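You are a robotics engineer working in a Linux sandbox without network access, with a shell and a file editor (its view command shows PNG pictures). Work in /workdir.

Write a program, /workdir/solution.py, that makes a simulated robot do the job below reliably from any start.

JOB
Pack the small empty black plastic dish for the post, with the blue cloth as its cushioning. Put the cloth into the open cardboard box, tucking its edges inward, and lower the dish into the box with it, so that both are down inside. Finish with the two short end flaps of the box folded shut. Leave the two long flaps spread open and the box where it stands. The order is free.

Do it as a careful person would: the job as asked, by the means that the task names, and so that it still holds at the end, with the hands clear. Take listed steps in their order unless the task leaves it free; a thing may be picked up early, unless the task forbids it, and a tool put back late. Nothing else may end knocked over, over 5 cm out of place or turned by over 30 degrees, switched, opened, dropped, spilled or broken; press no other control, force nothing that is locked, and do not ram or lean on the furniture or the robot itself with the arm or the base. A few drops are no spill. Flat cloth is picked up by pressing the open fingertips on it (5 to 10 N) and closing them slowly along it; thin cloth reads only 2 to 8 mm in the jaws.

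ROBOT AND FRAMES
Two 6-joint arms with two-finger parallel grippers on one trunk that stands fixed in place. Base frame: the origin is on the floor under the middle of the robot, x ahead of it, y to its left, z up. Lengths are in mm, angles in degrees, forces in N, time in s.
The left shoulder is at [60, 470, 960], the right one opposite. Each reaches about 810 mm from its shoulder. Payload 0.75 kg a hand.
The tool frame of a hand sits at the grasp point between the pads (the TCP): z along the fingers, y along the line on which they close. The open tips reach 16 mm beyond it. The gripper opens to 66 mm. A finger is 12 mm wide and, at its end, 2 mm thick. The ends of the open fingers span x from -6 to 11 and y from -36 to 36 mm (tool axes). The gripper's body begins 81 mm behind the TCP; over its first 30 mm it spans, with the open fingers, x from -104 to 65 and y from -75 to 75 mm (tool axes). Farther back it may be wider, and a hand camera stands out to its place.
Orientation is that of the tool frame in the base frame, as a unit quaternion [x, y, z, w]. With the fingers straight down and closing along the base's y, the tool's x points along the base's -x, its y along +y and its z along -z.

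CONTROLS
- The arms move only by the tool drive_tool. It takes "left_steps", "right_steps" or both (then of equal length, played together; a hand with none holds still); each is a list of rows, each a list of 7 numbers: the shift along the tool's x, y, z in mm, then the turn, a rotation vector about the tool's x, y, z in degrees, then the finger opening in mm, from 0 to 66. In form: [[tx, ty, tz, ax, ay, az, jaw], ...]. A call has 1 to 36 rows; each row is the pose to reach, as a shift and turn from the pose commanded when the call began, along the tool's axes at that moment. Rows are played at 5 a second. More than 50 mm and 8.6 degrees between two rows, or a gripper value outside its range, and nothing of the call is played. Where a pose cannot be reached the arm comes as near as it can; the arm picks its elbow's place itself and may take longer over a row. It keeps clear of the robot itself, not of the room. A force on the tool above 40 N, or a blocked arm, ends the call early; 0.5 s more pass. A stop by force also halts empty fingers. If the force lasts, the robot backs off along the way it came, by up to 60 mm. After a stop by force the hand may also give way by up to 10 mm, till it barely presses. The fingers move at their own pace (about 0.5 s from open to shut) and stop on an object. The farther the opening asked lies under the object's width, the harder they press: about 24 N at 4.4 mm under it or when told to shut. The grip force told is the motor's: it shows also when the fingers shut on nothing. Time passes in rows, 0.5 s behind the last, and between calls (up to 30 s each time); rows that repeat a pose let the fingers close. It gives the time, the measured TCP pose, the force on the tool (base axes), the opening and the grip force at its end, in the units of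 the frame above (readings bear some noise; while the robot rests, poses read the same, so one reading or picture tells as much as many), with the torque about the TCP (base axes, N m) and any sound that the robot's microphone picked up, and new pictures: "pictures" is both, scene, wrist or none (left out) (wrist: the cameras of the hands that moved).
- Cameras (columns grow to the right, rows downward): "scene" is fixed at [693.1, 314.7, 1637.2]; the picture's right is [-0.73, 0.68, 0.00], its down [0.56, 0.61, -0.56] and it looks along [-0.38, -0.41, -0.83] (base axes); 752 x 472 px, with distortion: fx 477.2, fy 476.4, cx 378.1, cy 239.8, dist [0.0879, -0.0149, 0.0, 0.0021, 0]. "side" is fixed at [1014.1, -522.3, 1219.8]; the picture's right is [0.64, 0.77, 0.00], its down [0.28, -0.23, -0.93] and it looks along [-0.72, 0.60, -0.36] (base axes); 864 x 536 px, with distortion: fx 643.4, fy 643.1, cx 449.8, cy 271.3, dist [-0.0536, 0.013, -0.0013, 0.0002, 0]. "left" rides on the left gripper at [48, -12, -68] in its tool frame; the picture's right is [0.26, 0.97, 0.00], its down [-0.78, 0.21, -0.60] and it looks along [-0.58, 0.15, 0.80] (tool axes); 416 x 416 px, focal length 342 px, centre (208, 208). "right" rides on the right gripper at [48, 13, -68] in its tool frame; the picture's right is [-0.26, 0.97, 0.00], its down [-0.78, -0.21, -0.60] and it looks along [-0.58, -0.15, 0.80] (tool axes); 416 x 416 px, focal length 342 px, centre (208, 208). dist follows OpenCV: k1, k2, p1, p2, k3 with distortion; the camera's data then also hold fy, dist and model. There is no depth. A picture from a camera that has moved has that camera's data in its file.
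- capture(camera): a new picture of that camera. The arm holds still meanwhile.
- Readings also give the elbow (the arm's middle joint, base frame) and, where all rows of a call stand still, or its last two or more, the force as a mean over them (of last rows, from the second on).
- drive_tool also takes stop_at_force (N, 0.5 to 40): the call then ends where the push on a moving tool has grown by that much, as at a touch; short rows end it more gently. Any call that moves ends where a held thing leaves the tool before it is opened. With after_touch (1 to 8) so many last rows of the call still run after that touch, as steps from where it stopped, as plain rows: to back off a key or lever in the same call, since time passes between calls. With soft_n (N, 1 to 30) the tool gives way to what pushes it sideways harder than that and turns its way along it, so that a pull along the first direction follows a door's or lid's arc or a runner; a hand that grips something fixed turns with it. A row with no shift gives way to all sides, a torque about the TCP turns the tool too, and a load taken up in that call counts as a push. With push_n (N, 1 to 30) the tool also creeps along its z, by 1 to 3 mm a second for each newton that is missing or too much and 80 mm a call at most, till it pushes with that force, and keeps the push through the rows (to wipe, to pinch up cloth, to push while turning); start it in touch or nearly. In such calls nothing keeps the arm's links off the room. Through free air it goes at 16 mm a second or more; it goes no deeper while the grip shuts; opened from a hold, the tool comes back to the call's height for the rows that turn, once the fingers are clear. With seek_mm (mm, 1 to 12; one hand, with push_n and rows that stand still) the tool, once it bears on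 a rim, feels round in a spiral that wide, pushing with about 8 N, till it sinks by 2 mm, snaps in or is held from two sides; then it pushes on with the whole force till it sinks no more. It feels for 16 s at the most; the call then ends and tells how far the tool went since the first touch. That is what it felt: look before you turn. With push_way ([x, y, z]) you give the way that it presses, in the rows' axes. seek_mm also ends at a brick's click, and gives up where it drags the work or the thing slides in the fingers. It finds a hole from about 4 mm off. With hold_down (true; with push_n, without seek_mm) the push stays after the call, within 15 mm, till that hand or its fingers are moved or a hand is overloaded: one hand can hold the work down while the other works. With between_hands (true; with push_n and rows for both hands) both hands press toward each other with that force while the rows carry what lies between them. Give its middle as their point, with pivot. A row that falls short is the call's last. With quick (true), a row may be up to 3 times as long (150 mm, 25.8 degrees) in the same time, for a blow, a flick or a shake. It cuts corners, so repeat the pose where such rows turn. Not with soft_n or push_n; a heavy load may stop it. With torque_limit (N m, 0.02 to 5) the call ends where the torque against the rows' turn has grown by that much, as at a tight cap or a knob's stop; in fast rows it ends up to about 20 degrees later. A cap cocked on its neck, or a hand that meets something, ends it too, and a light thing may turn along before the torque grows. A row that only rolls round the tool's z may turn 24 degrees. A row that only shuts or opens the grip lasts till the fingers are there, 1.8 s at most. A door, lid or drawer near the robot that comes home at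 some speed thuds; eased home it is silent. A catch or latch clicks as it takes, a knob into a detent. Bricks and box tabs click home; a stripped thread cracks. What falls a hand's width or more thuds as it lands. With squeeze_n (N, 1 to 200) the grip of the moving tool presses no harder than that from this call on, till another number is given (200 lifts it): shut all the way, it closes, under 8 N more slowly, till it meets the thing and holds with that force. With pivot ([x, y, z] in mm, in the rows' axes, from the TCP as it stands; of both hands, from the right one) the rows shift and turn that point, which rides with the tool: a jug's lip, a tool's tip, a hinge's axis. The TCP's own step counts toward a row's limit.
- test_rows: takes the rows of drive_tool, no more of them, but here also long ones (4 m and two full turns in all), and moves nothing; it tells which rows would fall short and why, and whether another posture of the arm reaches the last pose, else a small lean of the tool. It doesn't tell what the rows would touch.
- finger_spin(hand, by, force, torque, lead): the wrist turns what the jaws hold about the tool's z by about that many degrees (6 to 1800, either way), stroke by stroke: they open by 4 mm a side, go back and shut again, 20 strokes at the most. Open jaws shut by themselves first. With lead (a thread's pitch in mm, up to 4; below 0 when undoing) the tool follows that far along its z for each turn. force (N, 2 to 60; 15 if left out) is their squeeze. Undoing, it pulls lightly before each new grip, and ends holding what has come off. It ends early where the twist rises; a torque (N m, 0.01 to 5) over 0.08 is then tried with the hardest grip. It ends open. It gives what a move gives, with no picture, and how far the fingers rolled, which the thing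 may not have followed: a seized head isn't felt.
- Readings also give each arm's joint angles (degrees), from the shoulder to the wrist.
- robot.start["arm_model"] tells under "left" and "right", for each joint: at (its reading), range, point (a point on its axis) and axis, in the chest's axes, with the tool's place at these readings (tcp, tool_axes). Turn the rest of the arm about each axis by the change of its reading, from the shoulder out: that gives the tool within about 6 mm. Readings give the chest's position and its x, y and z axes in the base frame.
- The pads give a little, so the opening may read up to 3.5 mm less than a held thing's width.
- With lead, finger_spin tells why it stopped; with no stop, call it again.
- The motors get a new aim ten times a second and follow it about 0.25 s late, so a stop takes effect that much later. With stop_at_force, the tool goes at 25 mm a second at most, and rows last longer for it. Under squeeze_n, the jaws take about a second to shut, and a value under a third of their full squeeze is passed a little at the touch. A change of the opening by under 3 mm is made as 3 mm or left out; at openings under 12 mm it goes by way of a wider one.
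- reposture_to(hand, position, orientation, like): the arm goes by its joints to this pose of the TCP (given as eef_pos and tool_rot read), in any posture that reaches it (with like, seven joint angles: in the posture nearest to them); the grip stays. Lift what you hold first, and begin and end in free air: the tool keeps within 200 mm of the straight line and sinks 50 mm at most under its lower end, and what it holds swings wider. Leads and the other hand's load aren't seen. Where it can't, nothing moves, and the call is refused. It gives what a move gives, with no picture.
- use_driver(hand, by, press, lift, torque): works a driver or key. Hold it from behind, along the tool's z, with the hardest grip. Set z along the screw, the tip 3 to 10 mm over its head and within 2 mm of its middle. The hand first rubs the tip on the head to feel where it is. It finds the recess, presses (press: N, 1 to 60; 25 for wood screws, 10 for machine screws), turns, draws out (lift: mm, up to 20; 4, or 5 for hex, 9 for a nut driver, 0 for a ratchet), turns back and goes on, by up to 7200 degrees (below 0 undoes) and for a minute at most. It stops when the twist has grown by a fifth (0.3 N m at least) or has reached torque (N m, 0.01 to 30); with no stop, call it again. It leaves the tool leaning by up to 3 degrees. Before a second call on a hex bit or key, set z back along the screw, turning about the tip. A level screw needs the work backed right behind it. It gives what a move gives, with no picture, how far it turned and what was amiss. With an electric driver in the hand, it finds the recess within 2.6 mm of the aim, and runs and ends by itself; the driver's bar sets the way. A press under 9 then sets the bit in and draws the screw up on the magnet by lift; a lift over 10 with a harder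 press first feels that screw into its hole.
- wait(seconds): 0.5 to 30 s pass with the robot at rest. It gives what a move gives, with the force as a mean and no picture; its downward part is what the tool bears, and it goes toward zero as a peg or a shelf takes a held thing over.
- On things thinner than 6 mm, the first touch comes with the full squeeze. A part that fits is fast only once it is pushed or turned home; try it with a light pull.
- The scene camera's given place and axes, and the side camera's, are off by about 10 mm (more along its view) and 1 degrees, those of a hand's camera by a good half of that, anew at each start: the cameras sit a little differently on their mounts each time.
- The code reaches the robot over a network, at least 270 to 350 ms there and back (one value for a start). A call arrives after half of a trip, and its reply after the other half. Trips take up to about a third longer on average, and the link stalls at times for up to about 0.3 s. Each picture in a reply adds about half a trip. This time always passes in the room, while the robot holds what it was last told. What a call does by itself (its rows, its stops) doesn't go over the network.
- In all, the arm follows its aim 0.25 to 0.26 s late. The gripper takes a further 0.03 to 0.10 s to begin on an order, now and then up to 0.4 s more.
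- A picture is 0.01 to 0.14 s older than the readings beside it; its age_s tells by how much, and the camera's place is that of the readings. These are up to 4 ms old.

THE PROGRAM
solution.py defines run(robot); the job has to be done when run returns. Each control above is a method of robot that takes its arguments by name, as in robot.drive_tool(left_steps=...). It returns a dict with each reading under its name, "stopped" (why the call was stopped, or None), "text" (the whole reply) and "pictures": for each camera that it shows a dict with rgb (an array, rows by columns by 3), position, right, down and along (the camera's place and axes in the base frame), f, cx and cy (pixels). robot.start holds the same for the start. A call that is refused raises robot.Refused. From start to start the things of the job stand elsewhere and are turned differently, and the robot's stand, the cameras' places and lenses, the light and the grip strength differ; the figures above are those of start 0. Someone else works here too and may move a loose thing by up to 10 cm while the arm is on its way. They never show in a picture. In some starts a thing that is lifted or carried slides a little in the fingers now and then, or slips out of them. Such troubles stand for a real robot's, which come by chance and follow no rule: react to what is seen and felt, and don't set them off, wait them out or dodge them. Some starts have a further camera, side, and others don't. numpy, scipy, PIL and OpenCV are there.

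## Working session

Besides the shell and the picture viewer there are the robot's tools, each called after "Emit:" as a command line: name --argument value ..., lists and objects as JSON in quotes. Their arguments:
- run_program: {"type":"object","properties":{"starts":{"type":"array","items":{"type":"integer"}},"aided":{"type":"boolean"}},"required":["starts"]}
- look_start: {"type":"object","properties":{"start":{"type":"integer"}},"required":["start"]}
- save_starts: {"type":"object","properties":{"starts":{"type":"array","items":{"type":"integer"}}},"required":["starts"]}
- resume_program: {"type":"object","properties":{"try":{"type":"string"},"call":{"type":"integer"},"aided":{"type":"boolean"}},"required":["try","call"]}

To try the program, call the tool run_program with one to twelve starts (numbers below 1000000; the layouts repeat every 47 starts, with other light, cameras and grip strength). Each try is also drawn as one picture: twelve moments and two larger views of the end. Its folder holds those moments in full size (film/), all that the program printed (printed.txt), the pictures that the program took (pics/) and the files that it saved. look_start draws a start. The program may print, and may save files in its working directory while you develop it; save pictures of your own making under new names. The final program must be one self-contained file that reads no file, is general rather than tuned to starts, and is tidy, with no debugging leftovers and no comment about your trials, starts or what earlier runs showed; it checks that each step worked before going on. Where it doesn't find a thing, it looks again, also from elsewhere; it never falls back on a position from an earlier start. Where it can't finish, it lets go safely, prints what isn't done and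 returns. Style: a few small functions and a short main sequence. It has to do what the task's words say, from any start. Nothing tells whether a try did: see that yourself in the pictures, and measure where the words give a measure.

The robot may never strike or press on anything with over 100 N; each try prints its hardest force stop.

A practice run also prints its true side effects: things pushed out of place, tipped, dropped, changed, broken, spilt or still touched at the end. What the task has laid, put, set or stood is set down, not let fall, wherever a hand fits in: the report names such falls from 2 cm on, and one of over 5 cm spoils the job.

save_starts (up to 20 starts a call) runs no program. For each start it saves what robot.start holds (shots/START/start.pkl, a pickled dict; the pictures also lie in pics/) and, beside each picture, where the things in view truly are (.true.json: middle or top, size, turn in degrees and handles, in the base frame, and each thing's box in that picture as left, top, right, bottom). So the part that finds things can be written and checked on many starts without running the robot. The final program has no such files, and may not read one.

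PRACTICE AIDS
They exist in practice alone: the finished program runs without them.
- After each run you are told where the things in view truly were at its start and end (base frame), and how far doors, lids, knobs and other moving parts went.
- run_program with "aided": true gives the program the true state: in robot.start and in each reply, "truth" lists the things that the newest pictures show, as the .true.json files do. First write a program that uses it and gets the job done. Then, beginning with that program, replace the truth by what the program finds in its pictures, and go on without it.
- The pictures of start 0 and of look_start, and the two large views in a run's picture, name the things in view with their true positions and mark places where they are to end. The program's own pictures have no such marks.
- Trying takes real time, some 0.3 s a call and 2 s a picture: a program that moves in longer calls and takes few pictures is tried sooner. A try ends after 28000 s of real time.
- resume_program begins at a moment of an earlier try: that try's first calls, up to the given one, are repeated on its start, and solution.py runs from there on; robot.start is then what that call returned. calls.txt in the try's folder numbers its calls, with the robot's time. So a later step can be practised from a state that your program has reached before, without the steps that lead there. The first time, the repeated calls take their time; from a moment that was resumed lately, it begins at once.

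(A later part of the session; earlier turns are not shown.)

```bash
cd /workdir; cat src/p2b.py src/p3.py
```

```text
def edge_strength(view, pixels, normals, offsets):
    """Change of brightness and colour across an edge, at offsets (pixels) along its normals."""
    def read(image, distances):
        spots = np.float32(pixels[:, None] + distances[:, None] * normals[:, None])
        return cv2.remap(np.float32(image), spots, None, cv2.INTER_LINEAR)

    steps = [read(image, offsets + 1) - read(image, offsets - 1) for image in (view.light, 2 * view.warmth)]
    return norm(steps, axis=0) * (read(cv2.erode(view.free, np.ones((5, 5)), borderValue=0), offsets) > 0.99)


def edge_points(view, edges, plates, pose, camera):
    """Points on the edges that no plate hides, with their pixels and their normals in the picture."""
    runs = [along(a, b, 4) for a, b in edges]
    points = np.concatenate([(run[1:] + run[:-1]) / 2 for run in runs])
    pixels = view.project(apply(pose, points), camera)
    ahead = view.project(apply(pose, np.concatenate([run[1:] for run in runs])), camera) - pixels
    normals = ahead[:, ::-1] * (1, -1) / np.maximum(norm(ahead, axis=1, keepdims=True), 1e-6)
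    seen = cv2.remap(view.free, np.float32(pixels[None]), None, cv2.INTER_NEAREST)[0] > 0
    rays = apply(inv(pose), camera[:3, 3]) - points
    for a, b, _, d in plates:
        to_plate = inv(np.array([b - a, d - a, np.cross(b - a, d - a)]))
        start, way = (points - a) @ to_plate, rays @ to_plate
        share = -start[:, 2] / (way[:, 2] + 1e-12)
        hit = (np.abs(start[:, :2] + share[:, None] * way[:, :2] - 0.5) < 0.51).all(axis=1)
        seen &= ~(hit & (share * norm(rays, axis=1) > 4))
    return points[seen], pixels[seen], normals[seen]


def corrected(pose, error):
    """The hand's true pose, given its read pose and the error of the reading (height and two tilts)."""
    return shift(z=error[0]) @ turned_in_place(pose, [*error[1:], 0])


def fit_edges(view, edges, plates, pose, hand, error, doubt):
    """Fit a thing on the table, and the error of the hand's reading, to the edges in a wrist picture.

    Returns the pose, the error, and the share of the edges that the picture confirms.
    """
    mount = inv(corrected(hand, error)) @ view.pose
    guess = np.r_[pose[:2, 3], bearing(pose[:, 0]), error]

    def misses(trial):
        placed = view.project(apply(on_table(*trial[:3]), points), corrected(hand, trial[3:]) @ mount)
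        return np.r_[((placed - targets) * normals).sum(axis=1), 4 * (trial[3:] - error) / doubt]

    for radius in (16, 12, 8, 6, 4, 3):
        camera = corrected(hand, guess[3:]) @ mount
        points, pixels, normals = edge_points(view, edges, plates, on_table(*guess[:3]), camera)
        if len(points) < 30:
            return pose, error, 0.0
        offsets = np.arange(-radius, radius + 0.1, 0.5)
        strength = edge_strength(view, pixels, normals, offsets)
        best = (strength * np.exp(-0.5 * (offsets / radius) ** 2)).argmax(axis=1)
        clear = strength.max(axis=1) > 0.05
        points, targets, normals = points[clear], (pixels + offsets[best, None] * normals)[clear], normals[clear]
        scale = max(radius / 4, 0.8) ** 2
        weights = scale / (scale + misses(guess) ** 2) if radius < 16 else np.ones(len(points) + 3)
        weights[-3:] = 1
        guess = least_squares(lambda trial: np.sqrt(weights) * misses(trial), guess, method="trf").x
    view.pose = corrected(hand, guess[3:]) @ mount
    return on_table(*guess[:3]), guess[3:], np.sum(np.abs(misses(guess)[:-3]) < 2) / len(clear)


def sides(corners):
    return list(zip(corners, np.roll(corners, -1, axis=0)))


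def box_edges(plates):
    return [edge for flap in plates[:-5] for edge in sides(flap)] + [wall[1:3] for wall in plates[-5:-1]]


def dish_edges(view, pose):
    outline = cv2.convexHull(np.float32(view.project(apply(pose, DISH_SHAPE[0]))), returnPoints=False)
    return sides(DISH_SHAPE[0][outline.ravel()])


def flap_angle(view, box, end, expected):
    """The angle at which a short flap shows as an even area with clear free edges."""
    def clarity(edges):
        _, pixels, normals = edge_points(view, edges, box_plates({}), box, view.pose)
        if len(pixels) < 6:
            return 0.0
        strength = edge_strength(view, pixels, normals, np.array([-0.7, 0.7])).mean(axis=1)
        return np.mean(strength / (strength + 0.15))

    def support(angle):
        flap = flap_plate(hinge(end), angle, BOX_Y - 1)
        face = apply(box, dotted([0.75 * flap + 0.25 * flap.mean(axis=0)]))[None]
        light = view.sample(view.light, face)[view.sample(view.free, face) > 0.99]
        if len(light) < 8:
            return 0.0
        likelihood = 1.3 if abs(angle - expected) < 20 else 1.0
        return likelihood * (clarity(sides(flap)[1:2]) + clarity(sides(flap)[0:3:2])) / (1 + light.std() / 0.05)

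    return max(range(-82, 93, 2), key=support)


def found_in_box(view, box, colour, least):
    """The middle (x, y) of a patch of this colour in the box, or None if it fills less than the least share."""
    x, y = np.meshgrid(np.arange(-110, 111, 2), np.arange(-60, 61, 2))
    points = apply(box, np.dstack(np.broadcast_arrays(x, y, RIM - 10)))
    opening = view.sample(view.silhouette(apply(box, OPENING)) * view.free, points) > 0.5
    patch = largest_blob(opening & (view.sample(colour, points) > 0.5), 5)
    return (x[patch].mean(), y[patch].mean()) if patch.sum() > least * opening.sum() else None


def overhang(view, box):
    """A frame on the rim (x inward) amid the longest stretch that the cloth hangs over, or None."""
    longest, middle = 2, None
    for side, half in zip((0, 90, 180, 270), (BOX_Y, BOX_X) * 2):
        line = along(-8 * X - half * Y, -8 * X + half * Y, 4)[1:-1]
        covered = line[view.sample(view.blue() * view.free, apply(box @ hinge(side), line)[None])[0] > 0.5, 1]
        if len(covered) > longest:
            longest = len(covered)
            middle = box @ hinge(side) @ shift(y=np.clip(covered[longest // 2], 35 - half, half - 35))
    return middle


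# Moving

class Arm:
    """One arm. Its callers speak of true poses; it allows for reading errors and joint friction."""

    def __init__(self, robot, side, readings):
        self.robot, self.side, self.readings = robot, side, readings
        self.shoulder, self.sign = SHOULDERS[side], np.sign(SHOULDERS[side][1])
        self.error, self.jaw, self.picked_at = np.zeros(3), WIDE, None
        self.lead = np.array([0, 1.0, -0.3, 0, 0, 0])
        self.resync()

    def reading(self, name):
        return self.readings[f"{self.side}_{name}"]

    def read_pose(self):
        pose = shift(*self.reading("eef_pos"))
        pose[:3, :3] = Rotation.from_quat(self.reading("tool_rot")).as_matrix()
        return pose

    def resync(self):
        """Take the readings as the place aimed at, and infer the command that holds the arm there."""
        self.aim = self.joints(self.read_pose())
        self.command = self.pose_at(self.aim + self.lead)

    def pose(self):
        return corrected(self.pose_at(self.aim), self.error)

    def distance(self, point):
        return norm((point - self.shoulder)[:2])

    def joints(self, pose):
        """Waist, rise of the upper arm, bend of the elbow and the three wrist angles."""
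        wrist = apply(pose, -HAND * Z) - self.shoulder
        span = min(norm(wrist), UPPER_ARM + FOREARM - 1)
        bend = np.arccos((span ** 2 - UPPER_ARM ** 2 - FOREARM ** 2) / (2 * UPPER_ARM * FOREARM))
        rise = np.arcsin(wrist[2] / norm(wrist)) + np.arcsin(FOREARM * np.sin(bend) / span)
        arm = [bearing(wrist), *np.degrees([rise, bend])]
        rest = turn(Y, arm[1] - arm[2]) @ turn(Z, -arm[0]) @ pose @ turn(Y, -90)
        return np.r_[arm, np.degrees([np.arctan2(rest[1, 0], -rest[2, 0]), np.arccos(rest[0, 0]),
                                      np.arctan2(rest[0, 1], rest[0, 2])])]

    def pose_at(self, joints):
        waist, rise, bend, twist, pitch, roll = joints
        elbow = shift(*self.shoulder) @ turn(Z, waist) @ turn(Y, -rise) @ shift(UPPER_ARM)
        wrist = elbow @ turn(Y, bend) @ shift(FOREARM) @ turn(X, twist) @ turn(Y, pitch)
        return wrist @ turn(X, roll) @ shift(HAND) @ turn(Y, 90)

    def strain(self, pose):
        """By how much this pose passes each of the arm's limits, roughly in mm."""
        wrist = apply(pose, -HAND * Z) - self.shoulder
        excess = max(norm(wrist) - STRETCH, 0)
        _, rise, _, twist, pitch, roll = self.joints(shift(*-excess * wrist / norm(wrist)) @ pose)
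        angles = 13 - rise, abs(twist) - 100, pitch - 120, 22 - pitch, abs(roll) - 145
        return np.r_[excess, 4 * np.maximum(angles, 0)]

    def eased(self, pose):
        """This pose with the fingers leaning outward just as far as the arm needs to reach it."""
        outward = turn(Z, bearing(pose[:3, 3] - self.shoulder))[:3, :3]
        span, back = ((vector @ outward)[::2] for vector in (pose[:3, 3] - self.shoulder, -HAND * pose[:3, 2]))
        cosine = ((STRETCH + 4) ** 2 - span @ span - HAND ** 2) / (2 * norm(span) * norm(back))
        lean = np.degrees(np.arccos(np.clip(cosine, -1, 1))) + bearing(span) - bearing(back) % 360
        return turned_in_place(pose, -max(lean, 0) * outward[:, 1])

    def facing(self, point, lean=0.0):
        """The hand at a point, leaning outward from the shoulder, its camera looking outward too."""
        return shift(*point) @ turn(Z, bearing(point - self.shoulder)) @ turn(Y, -lean) @ DOWN

    def shape(self):
        hand = self.read_pose()
        cube = 45 * np.array(list(product((-1, 1), repeat=3)))
        chain = [self.shoulder - 100 * Z, self.shoulder, self.reading("elbow"), apply(hand, -HAND * Z)]
        links = [np.r_[cube + a, cube + b] for a, b in zip(chain, chain[1:])]
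        return [apply(hand, part) for part in hand_shape(self.reading("opening"))] + links

    def drive(self, rows, **options):
        """Play rows; False if the robot stopped them early."""
        self.readings.update(self.robot.drive_tool(**{self.side + "_steps": rows}, **options))
        if self.readings["stopped"] or options:
            self.resync()
        if self.readings["stopped"]:
            self.command = self.read_pose()
        return not self.readings["stopped"]

    def follow(self, poses, jaw=None):
        """Go through closely spaced poses while the opening changes evenly to jaw."""
        jaws = np.linspace(self.jaw, self.jaw if jaw is None else jaw, len(poses) + 1)[1:]
        way, last = [], self.command
        for pose, self.jaw in zip(poses, jaws):
            joints = self.joints(corrected(self.eased(pose), -self.error))
            slack = (-0.1, 0.25, -0.9, 0, 0, 0), (0.1, 0.0049 * self.distance(pose[:3, 3]), 0.2, 0, 0, 0)
            self.lead, self.aim = np.clip(self.lead + 6 * (joints - self.aim), *slack), joints
            way += [(step, self.jaw) for step in between(last, self.pose_at(joints + self.lead), 49, 8.5)]
            last = way[-1][0]
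        for first in range(0, len(way), 36):
            steps = [(inv(self.command) @ pose, opening) for pose, opening in way[first:first + 36]]
            self.command = self.command @ steps[-1][0]
            if not self.drive([[*step[:3, 3], *turn_vector(step), opening] for step, opening in steps]):
                raise Mishap(self.readings["stopped"])
        miss = inv(self.read_pose()) @ self.pose_at(self.aim)
        if norm(miss[:3, 3]) > 30 or norm(turn_vector(miss)) > 10:
            self.resync()
            raise Mishap(f"the {self.side} hand did not arrive")

    def move(self, *poses, jaw=None, step=30):
        """Go straight from pose to pose."""
        poses = [self.pose(), *poses]
        self.follow([p for a, b in zip(poses, poses[1:]) for p in between(a, b, step, step / 5 + 1)], jaw)

    def travel(self, goal, height=TRAVEL, jaw=None):
        """Go through free air, with one more go after a stop: a stretched arm feels its own friction."""
        try:
            self.cross(goal, height, jaw)
        except Mishap:
            self.cross(goal, height, jaw)

    def cross(self, goal, height, jaw):
        """Rise to a safe height, cross over with the wrist turning the way its joints allow, and descend."""
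        start = self.pose()
        ends = [self.eased(shift(z=max(0, height - pose[2, 3])) @ pose) for pose in (start, goal)]
        first, last = (self.joints(pose) for pose in ends)
        count = int(max(apart(*ends) / 40, norm((last - first)[[0, 3, 4, 5]]) / 7.5)) + 2
        crossing = [self.pose_at(joints) for joints in np.linspace(first, last, count)]
        for pose, point in zip(crossing, np.linspace(ends[0][:3, 3], ends[1][:3, 3], count)):
            pose[:3, 3] = point
        self.follow(between(start, ends[0], 35, 7) + crossing[1:] + between(ends[1], goal, 35, 7), jaw)
        self.command = self.pose_at(self.joints(self.read_pose()) + self.lead)

    def reposture(self):
        """Go back by the joints to the posture that the arm started in."""
        position, orientation, like = (self.robot.start[f"{self.side}_{name}"] for name in ("eef_pos", "tool_rot", "joint angles"))
        with suppress(self.robot.Refused):
            self.readings.update(self.robot.reposture_to(hand=self.side, position=position, orientation=orientation, like=like))
        self.resync()

    def grip(self, jaw):
        self.jaw = jaw
        self.drive([[0, 0, 0, 0, 0, 0, jaw]] * 2)

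    def press(self, force, jaws):
        """Press straight down for one row per opening."""
        self.jaw = jaws[-1]
        way = self.command[:3, :3].T @ -Z
        self.drive([[0, 0, 0, 0, 0, 0, jaw] for jaw in jaws], push_n=force, push_way=way.tolist())

    def holds(self):
        return self.jaw == 0 and self.reading("opening") > 0.8

    def confirm_hold(self, name):
        if not self.holds():
            raise Mishap(f"the {name} is not in the fingers")

    def release(self, jaw):
        """Open a little and draw the fingers out."""
        self.picked_at = None
        self.grip(max(jaw, self.jaw))
        drawn = self.pose() @ shift(z=-40)
        self.move(drawn, shift(z=60) @ drawn, step=15)


def between(start, end, step, swing):
    """Poses on the straight way to end, at most step mm and swing degrees apart."""
    offset, vector = end[:3, 3] - start[:3, 3], turn_vector(end @ inv(start))
    count = int(max(norm(offset) / step, norm(vector) / swing)) + 1
    return [shift(*offset * share) @ turned_in_place(start, vector * share) for share in np.arange(1, count + 1) / count]


# Planning

def plan(ways, freedoms):
    """The best of several ways to do a step, as (arm, poses).

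    A way is (arm, function). The function takes some numbers, each best at zero and about 1 for a
    tolerable deviation, and gives named stations: (pose, opening, obstacle points).
    """
    def faults(numbers, arm, way):
        stations = way(*numbers).values()
        cramped = [12 - room(*station) for station in stations]
        strained = np.concatenate([arm.strain(pose) for pose, _, _ in stations])
        return np.r_[numbers, np.maximum(cramped, 0) / 3, strained / 3]

    results = []
    for arm, way in sorted(ways, key=lambda option: norm(faults(np.zeros(freedoms), *option)))[:12]:
        fit = least_squares(faults, np.zeros(freedoms), args=(arm, way), ftol=0.01, max_nfev=25)
        results.append((fit.cost, arm, {name: station[0] for name, station in way(*fit.x).items()}))
    return min(results, key=lambda result: result[0])[1:]
```

```bash
cd /workdir; cat src/p4.py src/p5.py
```

```text
# Finding the things

class Bench:
    """The two arms, and where the things were last seen."""

    SIGHT = {"box": (RIM, 330), "dish": (DISH_Z, 260), "cloth": (0, 460)}   # height and distance of a look

    def __init__(self, robot):
        readings = dict(robot.start)
        self.robot, self.arms = robot, [Arm(robot, side, readings) for side in SHOULDERS]
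        self.flaps = {0: FLAP_OPEN, 180: FLAP_OPEN}
        self.places, self.first_places = {}, {}

    def view(self, arm=None):
        """A new picture from this arm's hand, or from the scene camera."""
        camera = arm.side if arm else "scene"
        view = View(self.robot.capture(camera=camera)["pictures"][camera], [p for a in self.arms for p in a.shape()])
        if arm:
            view.pose = corrected(arm.read_pose(), arm.error) @ inv(arm.read_pose()) @ view.pose
        return view

    def obstacles(self, without=None):
        flaps = {end: angle for end, angle in self.flaps.items() if end != without}
        return apply(self.places["box"], dotted(box_plates(flaps)))

    def out_from_under(self, points, margin):
        """The shortest shift that leaves a margin between these points and the box's flaps, seen from above."""
        box, exits = self.places["box"], []
        for (axis, size), sign in product(enumerate((BOX_X + FLAP, BOX_Y + FLAP)), (1, -1)):
            way = sign * box[:3, axis]
            exits.append(way * max(size + margin - np.min((points - box[:3, 3]) @ way), 0))
        return shift(*min(exits, key=norm))

    def homeward(self):
        """A short shift that takes the box back toward its first place, if it has clearly been nudged."""
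        offset = (self.first_places["box"] - self.places["box"])[:3, 3]
        return shift(*offset * np.clip(norm(offset) - 10, 0, 20) / max(norm(offset), 1))

    def nearest_arm(self, *names):
        for name in names:
            if name not in self.places:
                self.search(name)
        return min(self.arms, key=lambda arm: max(arm.distance(self.places[name][:3, 3]) for name in names))

    def park(self, arm):
        rest = arm.facing(arm.shoulder + (220, -60 * arm.sign, 130))
        if apart(arm.pose(), rest) > 30:
            arm.travel(rest, jaw=WIDE)

    def clear_hands(self):
        """Put back what a hand still carries, let go, and take both hands out of the way."""
        for arm in self.arms:
            try:
                if arm.holds() and arm.picked_at is not None:
                    arm.travel(arm.picked_at)
                if arm.pose()[2, 3] < TRAVEL - 40:
                    arm.release(30)
                self.park(arm)
            except (Mishap, self.robot.Refused):
                arm.reposture()

    def spot(self, view, name, within=None, yaw=None, least=0.55):
        """The thing's pose in this picture, or None. With within, only that near its last place."""
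        if name != "box":
            view.hide(apply(self.places["box"], box_plates(self.flaps)))
        if name == "cloth":
            cells = GRID[blue_patch(view)]
            return shift(*cells.mean(axis=0)) if len(cells) * CELL ** 2 > 0.1 * CLOTH ** 2 else None
        allowed = REACH < 830
        if within:
            distance = norm(GRID - self.places[name][:3, 3], axis=2) / within
            allowed = (distance < 1) * (1 - 0.08 * distance)
        looks = (view.card(), box_plates(self.flaps), OPENING) if name == "box" else (view.dark(), DISH_SHAPE, DISH_FLOOR)
        score, pose = match(view, *looks, allowed, yaw)
        if name in self.places and pose[:, 0] @ self.places[name][:, 0] < 0:
            pose = pose @ turn(Z, 180)
        return pose if score > least else None

    def look_at(self, arm, point, distance, line=None):
        """Point the hand's camera at a place, from the shoulder's side or along a line, and take a picture."""
        swing = 0 if line is None else (bearing(point - arm.shoulder) - bearing(line) + 90) % 180 - 90
        stand_off = turn(Z, swing) @ shift(0.44 * distance - 48, -0.07 * distance * arm.sign, 68 - 0.89 * distance)
        for lean in range(0, 46, 2):
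            pose = arm.facing(point, lean) @ stand_off
            pose[2, 3] = max(pose[2, 3], TRAVEL - 30)
            if not arm.strain(pose).any():
                break
        self.park(next(other for other in self.arms if other is not arm))
        arm.travel(pose, TRAVEL - 30, WIDE)
        return self.view(arm)

    def search(self, name):
        """Find a thing anywhere: in the scene picture, else by looking over the table with both hands."""
        def views():
            yield self.view()
            for arm in self.arms:
                self.park(arm)
            yield self.view()
            for angle, arm in product((30, 55, 5, -20), self.arms):
                point = apply(on_table(*arm.shoulder[:2], -angle * arm.sign), 540 * X)
                yield self.look_at(arm, point, 500)

        for view in views():
            pose = self.spot(view, name)
            if pose is not None:
                self.places[name] = pose
                return
        raise Mishap(f"the {name} was not found")

    def inspect(self, arm, name, along_it=0, line=None):
        """Measure a thing's pose from close by with this arm's camera, and return the picture."""
        height, distance = self.SIGHT[name]
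        for attempt in range(5):
            expected = self.places[name]
            view = self.look_at(arm, apply(expected, (along_it, 0, height)), distance + 15 * attempt, line)
            pose = self.spot(view, name, within=180)
            if pose is None:
                self.search(name)
                continue
            self.places[name] = pose
            if apart(pose, expected) < 60 and (name == "cloth" or self.refine(arm, view, name)):
                return view
        raise Mishap(f"the {name} could not be measured")

    def refine(self, arm, view, name):
        pose, plates = self.places[name], box_plates(self.flaps) if name == "box" else []
        edges, doubt = (box_edges(plates), (10, 3, 3)) if name == "box" else (dish_edges(view, pose), (2, 0.5, 0.5))
        pose, error, share = fit_edges(view, edges, plates, pose, arm.read_pose(), arm.error, doubt)
        if share > 0.5:
            self.places[name], arm.error = pose, error
            self.first_places.setdefault(name, pose)
        return share > 0.5


# The cloth

INSET = 25.0                                    # of the pinch from the cloth's edge
LAYING = (-50, 245), (15, 210), (50, 150), (75, 95), (75, 72)    # along the box and above its foot


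def cloth_holds(view):
    """For each edge of the cloth: a frame just inside its middle (x outward), and how low it hangs from there."""
    patch = blue_patch(view)
    corners = cv2.boxPoints(cv2.minAreaRect(np.float32(GRID[patch][:, :2])))
    solid = GRID[cv2.erode(np.uint8(patch | (view.from_above(view.free) < 1)), np.ones((9, 9))) > 0][:, :2]
    crumpled = max(1 - cv2.contourArea(corners) / CLOTH ** 2, 0)
    for a, b in sides(corners):
        outward = (a + b) / 2 - corners.mean(axis=0)
        wanted = (a + b) / 2 - INSET * outward / norm(outward)
        point = solid[norm(solid - wanted, axis=1).argmin()]
        yield on_table(*point, bearing(outward)), norm(corners - point, axis=1).max() + crumpled * CLOTH / 2


def cloth_ways(bench, arm, holds):
    """Pinch the cloth at an edge and lay it out along the box: that makes the flattest bed."""
    obstacles = bench.obstacles()

    def way(hold, hang, flip, end, y, skew, lean, pitch, tilt):
        pinch = hold @ shift(0, 15 * y, 3) @ turn(Z, flip + 15 * skew) @ turn(Y, 25 * lean) @ DOWN @ shift(z=-TIP)
        lane, hand = bench.places["box"] @ turn(Z, end), turn([15 * tilt, 15 * pitch, 0]) @ turn(Z, flip) @ DOWN
        return {"pinch": (pinch, WIDE, obstacles), "laid": (lane @ shift(75, 0, 72) @ hand, 44, obstacles),
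                "high": (arm.eased(lane @ shift(0, 0, RIM + hang + 35) @ hand), 0, obstacles)}

    return [(arm, partial(way, *hold, flip, end)) for hold, flip, end in product(holds, (0, 180), (0, 180))]


def lay_cloth(bench):
    arm = bench.nearest_arm("box", "cloth")
    bench.inspect(arm, "box")
    _, poses = plan(cloth_ways(bench, arm, list(cloth_holds(bench.inspect(arm, "cloth")))), 5)
    pinch, laid = poses["pinch"], poses["laid"]
    arm.travel(shift(z=70) @ pinch)
    arm.move(shift(z=8) @ pinch)
    arm.press(7, [WIDE] * 10 + list(np.linspace(62, 0, 16)) + [0, 0])
    arm.grip(0)
    arm.confirm_hold("cloth")
    arm.picked_at = shift(z=20) @ pinch
    lane = bench.places["box"] @ turn(Z, 0 if apply(inv(bench.places["box"]), laid[:3, 3])[0] > 0 else 180)

    def at(x, y, z):
        return shift(*apply(lane, (x, y, z)) - laid[:3, 3]) @ laid

    high = poses["high"][2, 3] - TABLE
    arm.move(bench.out_from_under(pinch[:3, 3], 110) @ shift(z=80) @ pinch)
    arm.travel(at(0, 0, high), TABLE + high + 25)
    arm.confirm_hold("cloth")
    arm.move(*(at(0, y, high - 80) for y in (0, 60, -60, 0)), step=25)
    arm.move(at(-78, 0, high - RIM - 30), step=25)
    arm.move(*(at(x, 0, min(z, high - RIM - 55)) for x, z in LAYING), step=20)
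    arm.release(44)


def tuck_ways(bench, arm, rim):
    """Pinch the cloth where it crosses the rim, and draw it down the wall to the middle of the box."""
    obstacles, middle = bench.obstacles(), apply(inv(rim), bench.places["box"][:3, 3])[:2]
    path = {"above": (3, 0, 80), "pinch": (3, 0, 8), "inside": (22, 0, 8), "down": (22, 0, -50), "middle": (*middle, -50)}

    def way(flip, skew, pitch, tilt):
        hand = turn([12 * tilt, 12 * pitch, 0]) @ turn(Z, flip + 15 * skew) @ DOWN @ shift(z=-TIP)
        return {name: (arm.eased(rim @ shift(*point) @ hand), WIDE if name in ("above", "pinch") else 0, obstacles)
                for name, point in path.items()}

    return [(arm, partial(way, flip)) for flip in (0, 180)]


def tuck_cloth(bench, arm, rim):
    _, poses = plan(tuck_ways(bench, arm, rim), 3)
    arm.travel(poses["above"])
    arm.move(poses["pinch"], step=12)
    arm.grip(0)
    arm.move(poses["inside"], poses["down"], poses["middle"], step=12)
    arm.release(44)


def pack_cloth(bench):
    """Lay the cloth into the box, and tuck in whatever hangs over the rim."""
    arm = bench.nearest_arm("box")
    for _ in range(6):
        view, box = bench.inspect(arm, "box"), bench.places["box"]
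        rim = overhang(view, box)
        if rim is not None:
            tuck_cloth(bench, arm, rim)
        elif found_in_box(view, box, view.blue(), 0.1) is None:
            lay_cloth(bench)
        else:
            return
    raise Mishap("the cloth is not all in the box")


# The dish

def dish_ways(bench, arms):
    """Pinch one of the dish's walls so that the same hand can also set it down in the box."""
    box, dish, obstacles = bench.places["box"], bench.places["dish"], bench.obstacles()

    def way(arm, wall, flip, yaw, lean, tilt, x, y, pitch, roll, skew):
        rim = turn(Z, wall) @ shift((DISH_Y if wall % 180 else DISH_X) - 3.5, 0, DISH_Z - 5)
        hand = turn(X, 15 * lean) @ DOWN @ turn(Z, flip)
        pinch = dish @ rim @ turn(Y, TAPER + 8 * tilt) @ hand
        seat = box @ shift(5 * x, 4 * y, FLOOR + 18) @ turn([7 * roll, 7 * pitch, 4 * skew]) @ turn(Z, yaw)
        seated = seat @ rim @ turn(Y, TAPER) @ hand
        return {"above": (arm.eased(pinch @ shift(z=-55)), 44, obstacles), "pinch": (pinch, 44, obstacles),
                "over": (arm.eased(shift(z=45) @ seated), 4, obstacles), "seated": (seated, 14, obstacles)}

    return [(choice[0], partial(way, *choice)) for choice in product(arms, (0, 90, 180, 270), (90, -90), (0, 180))]


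def hover_over_dish(bench):
    """Bring a hand over the dish, which may be moved meanwhile. Returns the arm, its pinch and its seat."""
    before = None
    for _ in range(4):
        bench.search("dish")
        arm, _ = plan(dish_ways(bench, bench.arms), 7)
        bench.inspect(arm, "box")
        bench.inspect(arm, "dish")
        _, poses = plan(dish_ways(bench, [arm]), 7)
        arm.travel(poses["above"], TRAVEL - 30)
        expected = bench.places["dish"]
        seen = bench.spot(bench.view(arm), "dish", within=100, yaw=bearing(expected[:, 0]), least=0.4)
        if seen is not None and apart(seen, expected) < 25:
            bench.places["dish"] = seen
            return arm, shift(*(seen - expected)[:3, 3]) @ poses["pinch"], poses["seated"]
        if before is not None and apart(before, expected) < 10:
            return arm, poses["pinch"], poses["seated"]
        before = expected
        bench.clear_hands()
    raise Mishap("the dish does not stay in its place")


def lower_dish(bench):
    arm, pinch, seated = hover_over_dish(bench)
    arm.move(pinch @ shift(z=-35), pinch, jaw=44, step=15)
    arm.grip(0)
    arm.confirm_hold("dish")
    arm.picked_at = pinch
    aside = bench.out_from_under(apply(bench.places["dish"], DISH_SHAPE[0]), 20)
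    arm.move(shift(z=20) @ pinch, aside @ shift(z=35) @ pinch, step=15)
    arm.travel(shift(z=125) @ seated, TRAVEL - 30)
    arm.confirm_hold("dish")
    arm.move(seated, step=12)
    arm.release(14)


def reach_in(bench, arm, path, force=None):
    """Take the shut fingertips along a path in the box (x, y, depth under the rim), and perhaps press at its end."""
    box, obstacles, (x, y, depth) = bench.places["box"], bench.obstacles(), path[-1]
    path = [(*path[0][:2], -70), *path, (x, y, depth + 18 * bool(force)), (x, y, -70)]

    def way(skew, pitch, tilt):
        yaw = bearing(box[:3, 3] - arm.shoulder) + 30 * skew
        hand = turn([12 * tilt, 12 * pitch, 0]) @ turn(Z, yaw) @ DOWN @ shift(z=-TIP)
        points = apply(box, np.multiply(path, (1, 1, -1)) + RIM * Z)
        return {index: (arm.eased(shift(*point) @ hand), 0, obstacles) for index, point in enumerate(points)}

    above, *inside, _, clear = plan([(arm, way)], 3)[1].values()
    arm.travel(above, TRAVEL - 30, jaw=0)
    arm.move(*inside, step=10)
    if force:
        arm.press(force, [0] * 12)
    arm.travel(clear, clear[2, 3])


def dish_in_box(bench, arm):
    view = bench.inspect(arm, "box")
    return found_in_box(view, bench.places["box"], view.neutral(), 0.15)


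def bed_dish(bench, arm):
    """Nudge the dish to where both flaps will cover it, and press it into the cloth."""
    for may_nudge in (True, False):
        place = dish_in_box(bench, arm)
        if place is None:
            raise Mishap("the dish is not in the box")
        x, y = place
        if abs(x) < 12 or not may_nudge:
            return reach_in(bench, arm, [(x, y, 32)], force=10)
        side = -np.sign(x)
        reach_in(bench, arm, [(x + 32 * side, y, 28), (45 * side, y, 28), (35 * side, y, 12)])


def pack_dish(bench):
    arm = bench.nearest_arm("box")
    if dish_in_box(bench, arm) is None:
        lower_dish(bench)
        bed_dish(bench, arm)


# The flaps

def on_flap(frame, angle, radius, side, hand):
    """The fingertips at a radius along the flap, pointing at its hinge; side is toward its outer face."""
    return frame @ turn(Y, angle) @ shift(-side, 0, radius) @ hand @ shift(z=-TIP)


def flap_ways(bench, arms, end):
    """Pinch the flap and turn it well past upright, since a mere push would slide the light box; then press it."""
    frame, obstacles, angle = bench.places["box"] @ hinge(end), bench.obstacles(without=end), bench.flaps[end]

    def way(arm, flip, lean, first, last, y):
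        at, hand = frame @ shift(y=12 * y), turn(X, 15 * lean) @ DOWN @ turn(Z, flip)
        start, stop = min(angle + 30, 0) + 12 * first, 42 + 5 * last
        side = 0.68 * FLAP * np.sin(np.radians(start - angle))
        return {"above": (arm.eased(on_flap(at, start, 70, side, hand)), WIDE, obstacles),
                "astride": (on_flap(at, start, 16, side, hand), WIDE, obstacles),
                "pinched": (on_flap(at, start, 16, 0, hand), 0, obstacles),
                "halfway": (on_flap(at, (start + stop) / 2, 16, 0, hand), 0, obstacles),
                "turned": (on_flap(at, stop, 16, 0, hand), 0, obstacles),
                "drawn": (arm.eased(on_flap(at, stop, 75, 6, hand)), 20, obstacles),
                "pressed": (at @ shift(34, 0, 1) @ turn(Y, 12 * first) @ hand @ shift(z=-TIP), 0, obstacles)}

    return [(choice[0], partial(way, *choice)) for choice in product(arms, (90, -90))]


def measure_flap(bench, arm, end):
    """Look across the box, for from behind a half-folded flap can look like a shut one."""
    view = bench.inspect(arm, "box", along_it=hinge(end)[0, 3] * 0.7, line=bench.places["box"][:3, 1])
    bench.flaps[end] = flap_angle(view, bench.places["box"], end, bench.flaps[end])
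    return bench.flaps[end]


def fold_flap(bench, end):
    """Fold a short flap, unless it is shut already; True if it then is."""
    arm, _ = plan(flap_ways(bench, bench.arms, end), 4)
    if measure_flap(bench, arm, end) > FLAP_SHUT - 8:
        return True
    _, poses = plan(flap_ways(bench, [arm], end), 4)
    if bench.flaps[end] < 35:
        arm.travel(poses["above"])
        arm.move(poses["astride"], step=15)
        arm.move(poses["pinched"], jaw=0, step=2)
        arm.confirm_hold("flap")
        back = bench.homeward()
        poses = {name: back @ pose for name, pose in poses.items()}
        arm.move(poses["halfway"], poses["turned"], step=20)
        arm.grip(20)
        arm.move(poses["drawn"], step=15)
    axes = (bench.places["box"] @ hinge(end))[:3, :3]
    over, *down, up = (shift(*axes @ (u, 0, w)) @ poses["pressed"] for u, w in ((-14, 74), (-14, 29), (-4, 15), (0, 2), (0, 70)))
    arm.travel(over, over[2, 3] if bench.flaps[end] < 35 else TRAVEL, jaw=0)
    arm.move(*down, step=10)
    arm.press(6, [0] * 8)
    arm.move(up)
    bench.flaps[end] = FLAP_SHUT
    return measure_flap(bench, arm, end) > FLAP_SHUT - 8


def fold_flaps(bench):
    if not all([fold_flap(bench, end) for end in bench.flaps]):
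        raise Mishap("a short flap is not shut")


# The job

def persist(bench, step):
    """Try a step a few times over; True once it has worked."""
    for _ in range(4):
        try:
            step(bench)
            return True
        except (Mishap, bench.robot.Refused) as trouble:
            print(f"Trouble: {trouble}")
            bench.clear_hands()
    return False


def run(robot):
    bench = Bench(robot)
    to_do = [("putting the cloth into the box", pack_cloth), ("lowering the dish into the box", pack_dish),
             ("folding the short flaps shut", fold_flaps)]
    while to_do and persist(bench, to_do[0][1]):
        del to_do[0]
    bench.clear_hands()
    print("Not done: " + ", ".join(name for name, _ in to_do) if to_do else "Packed.")
```

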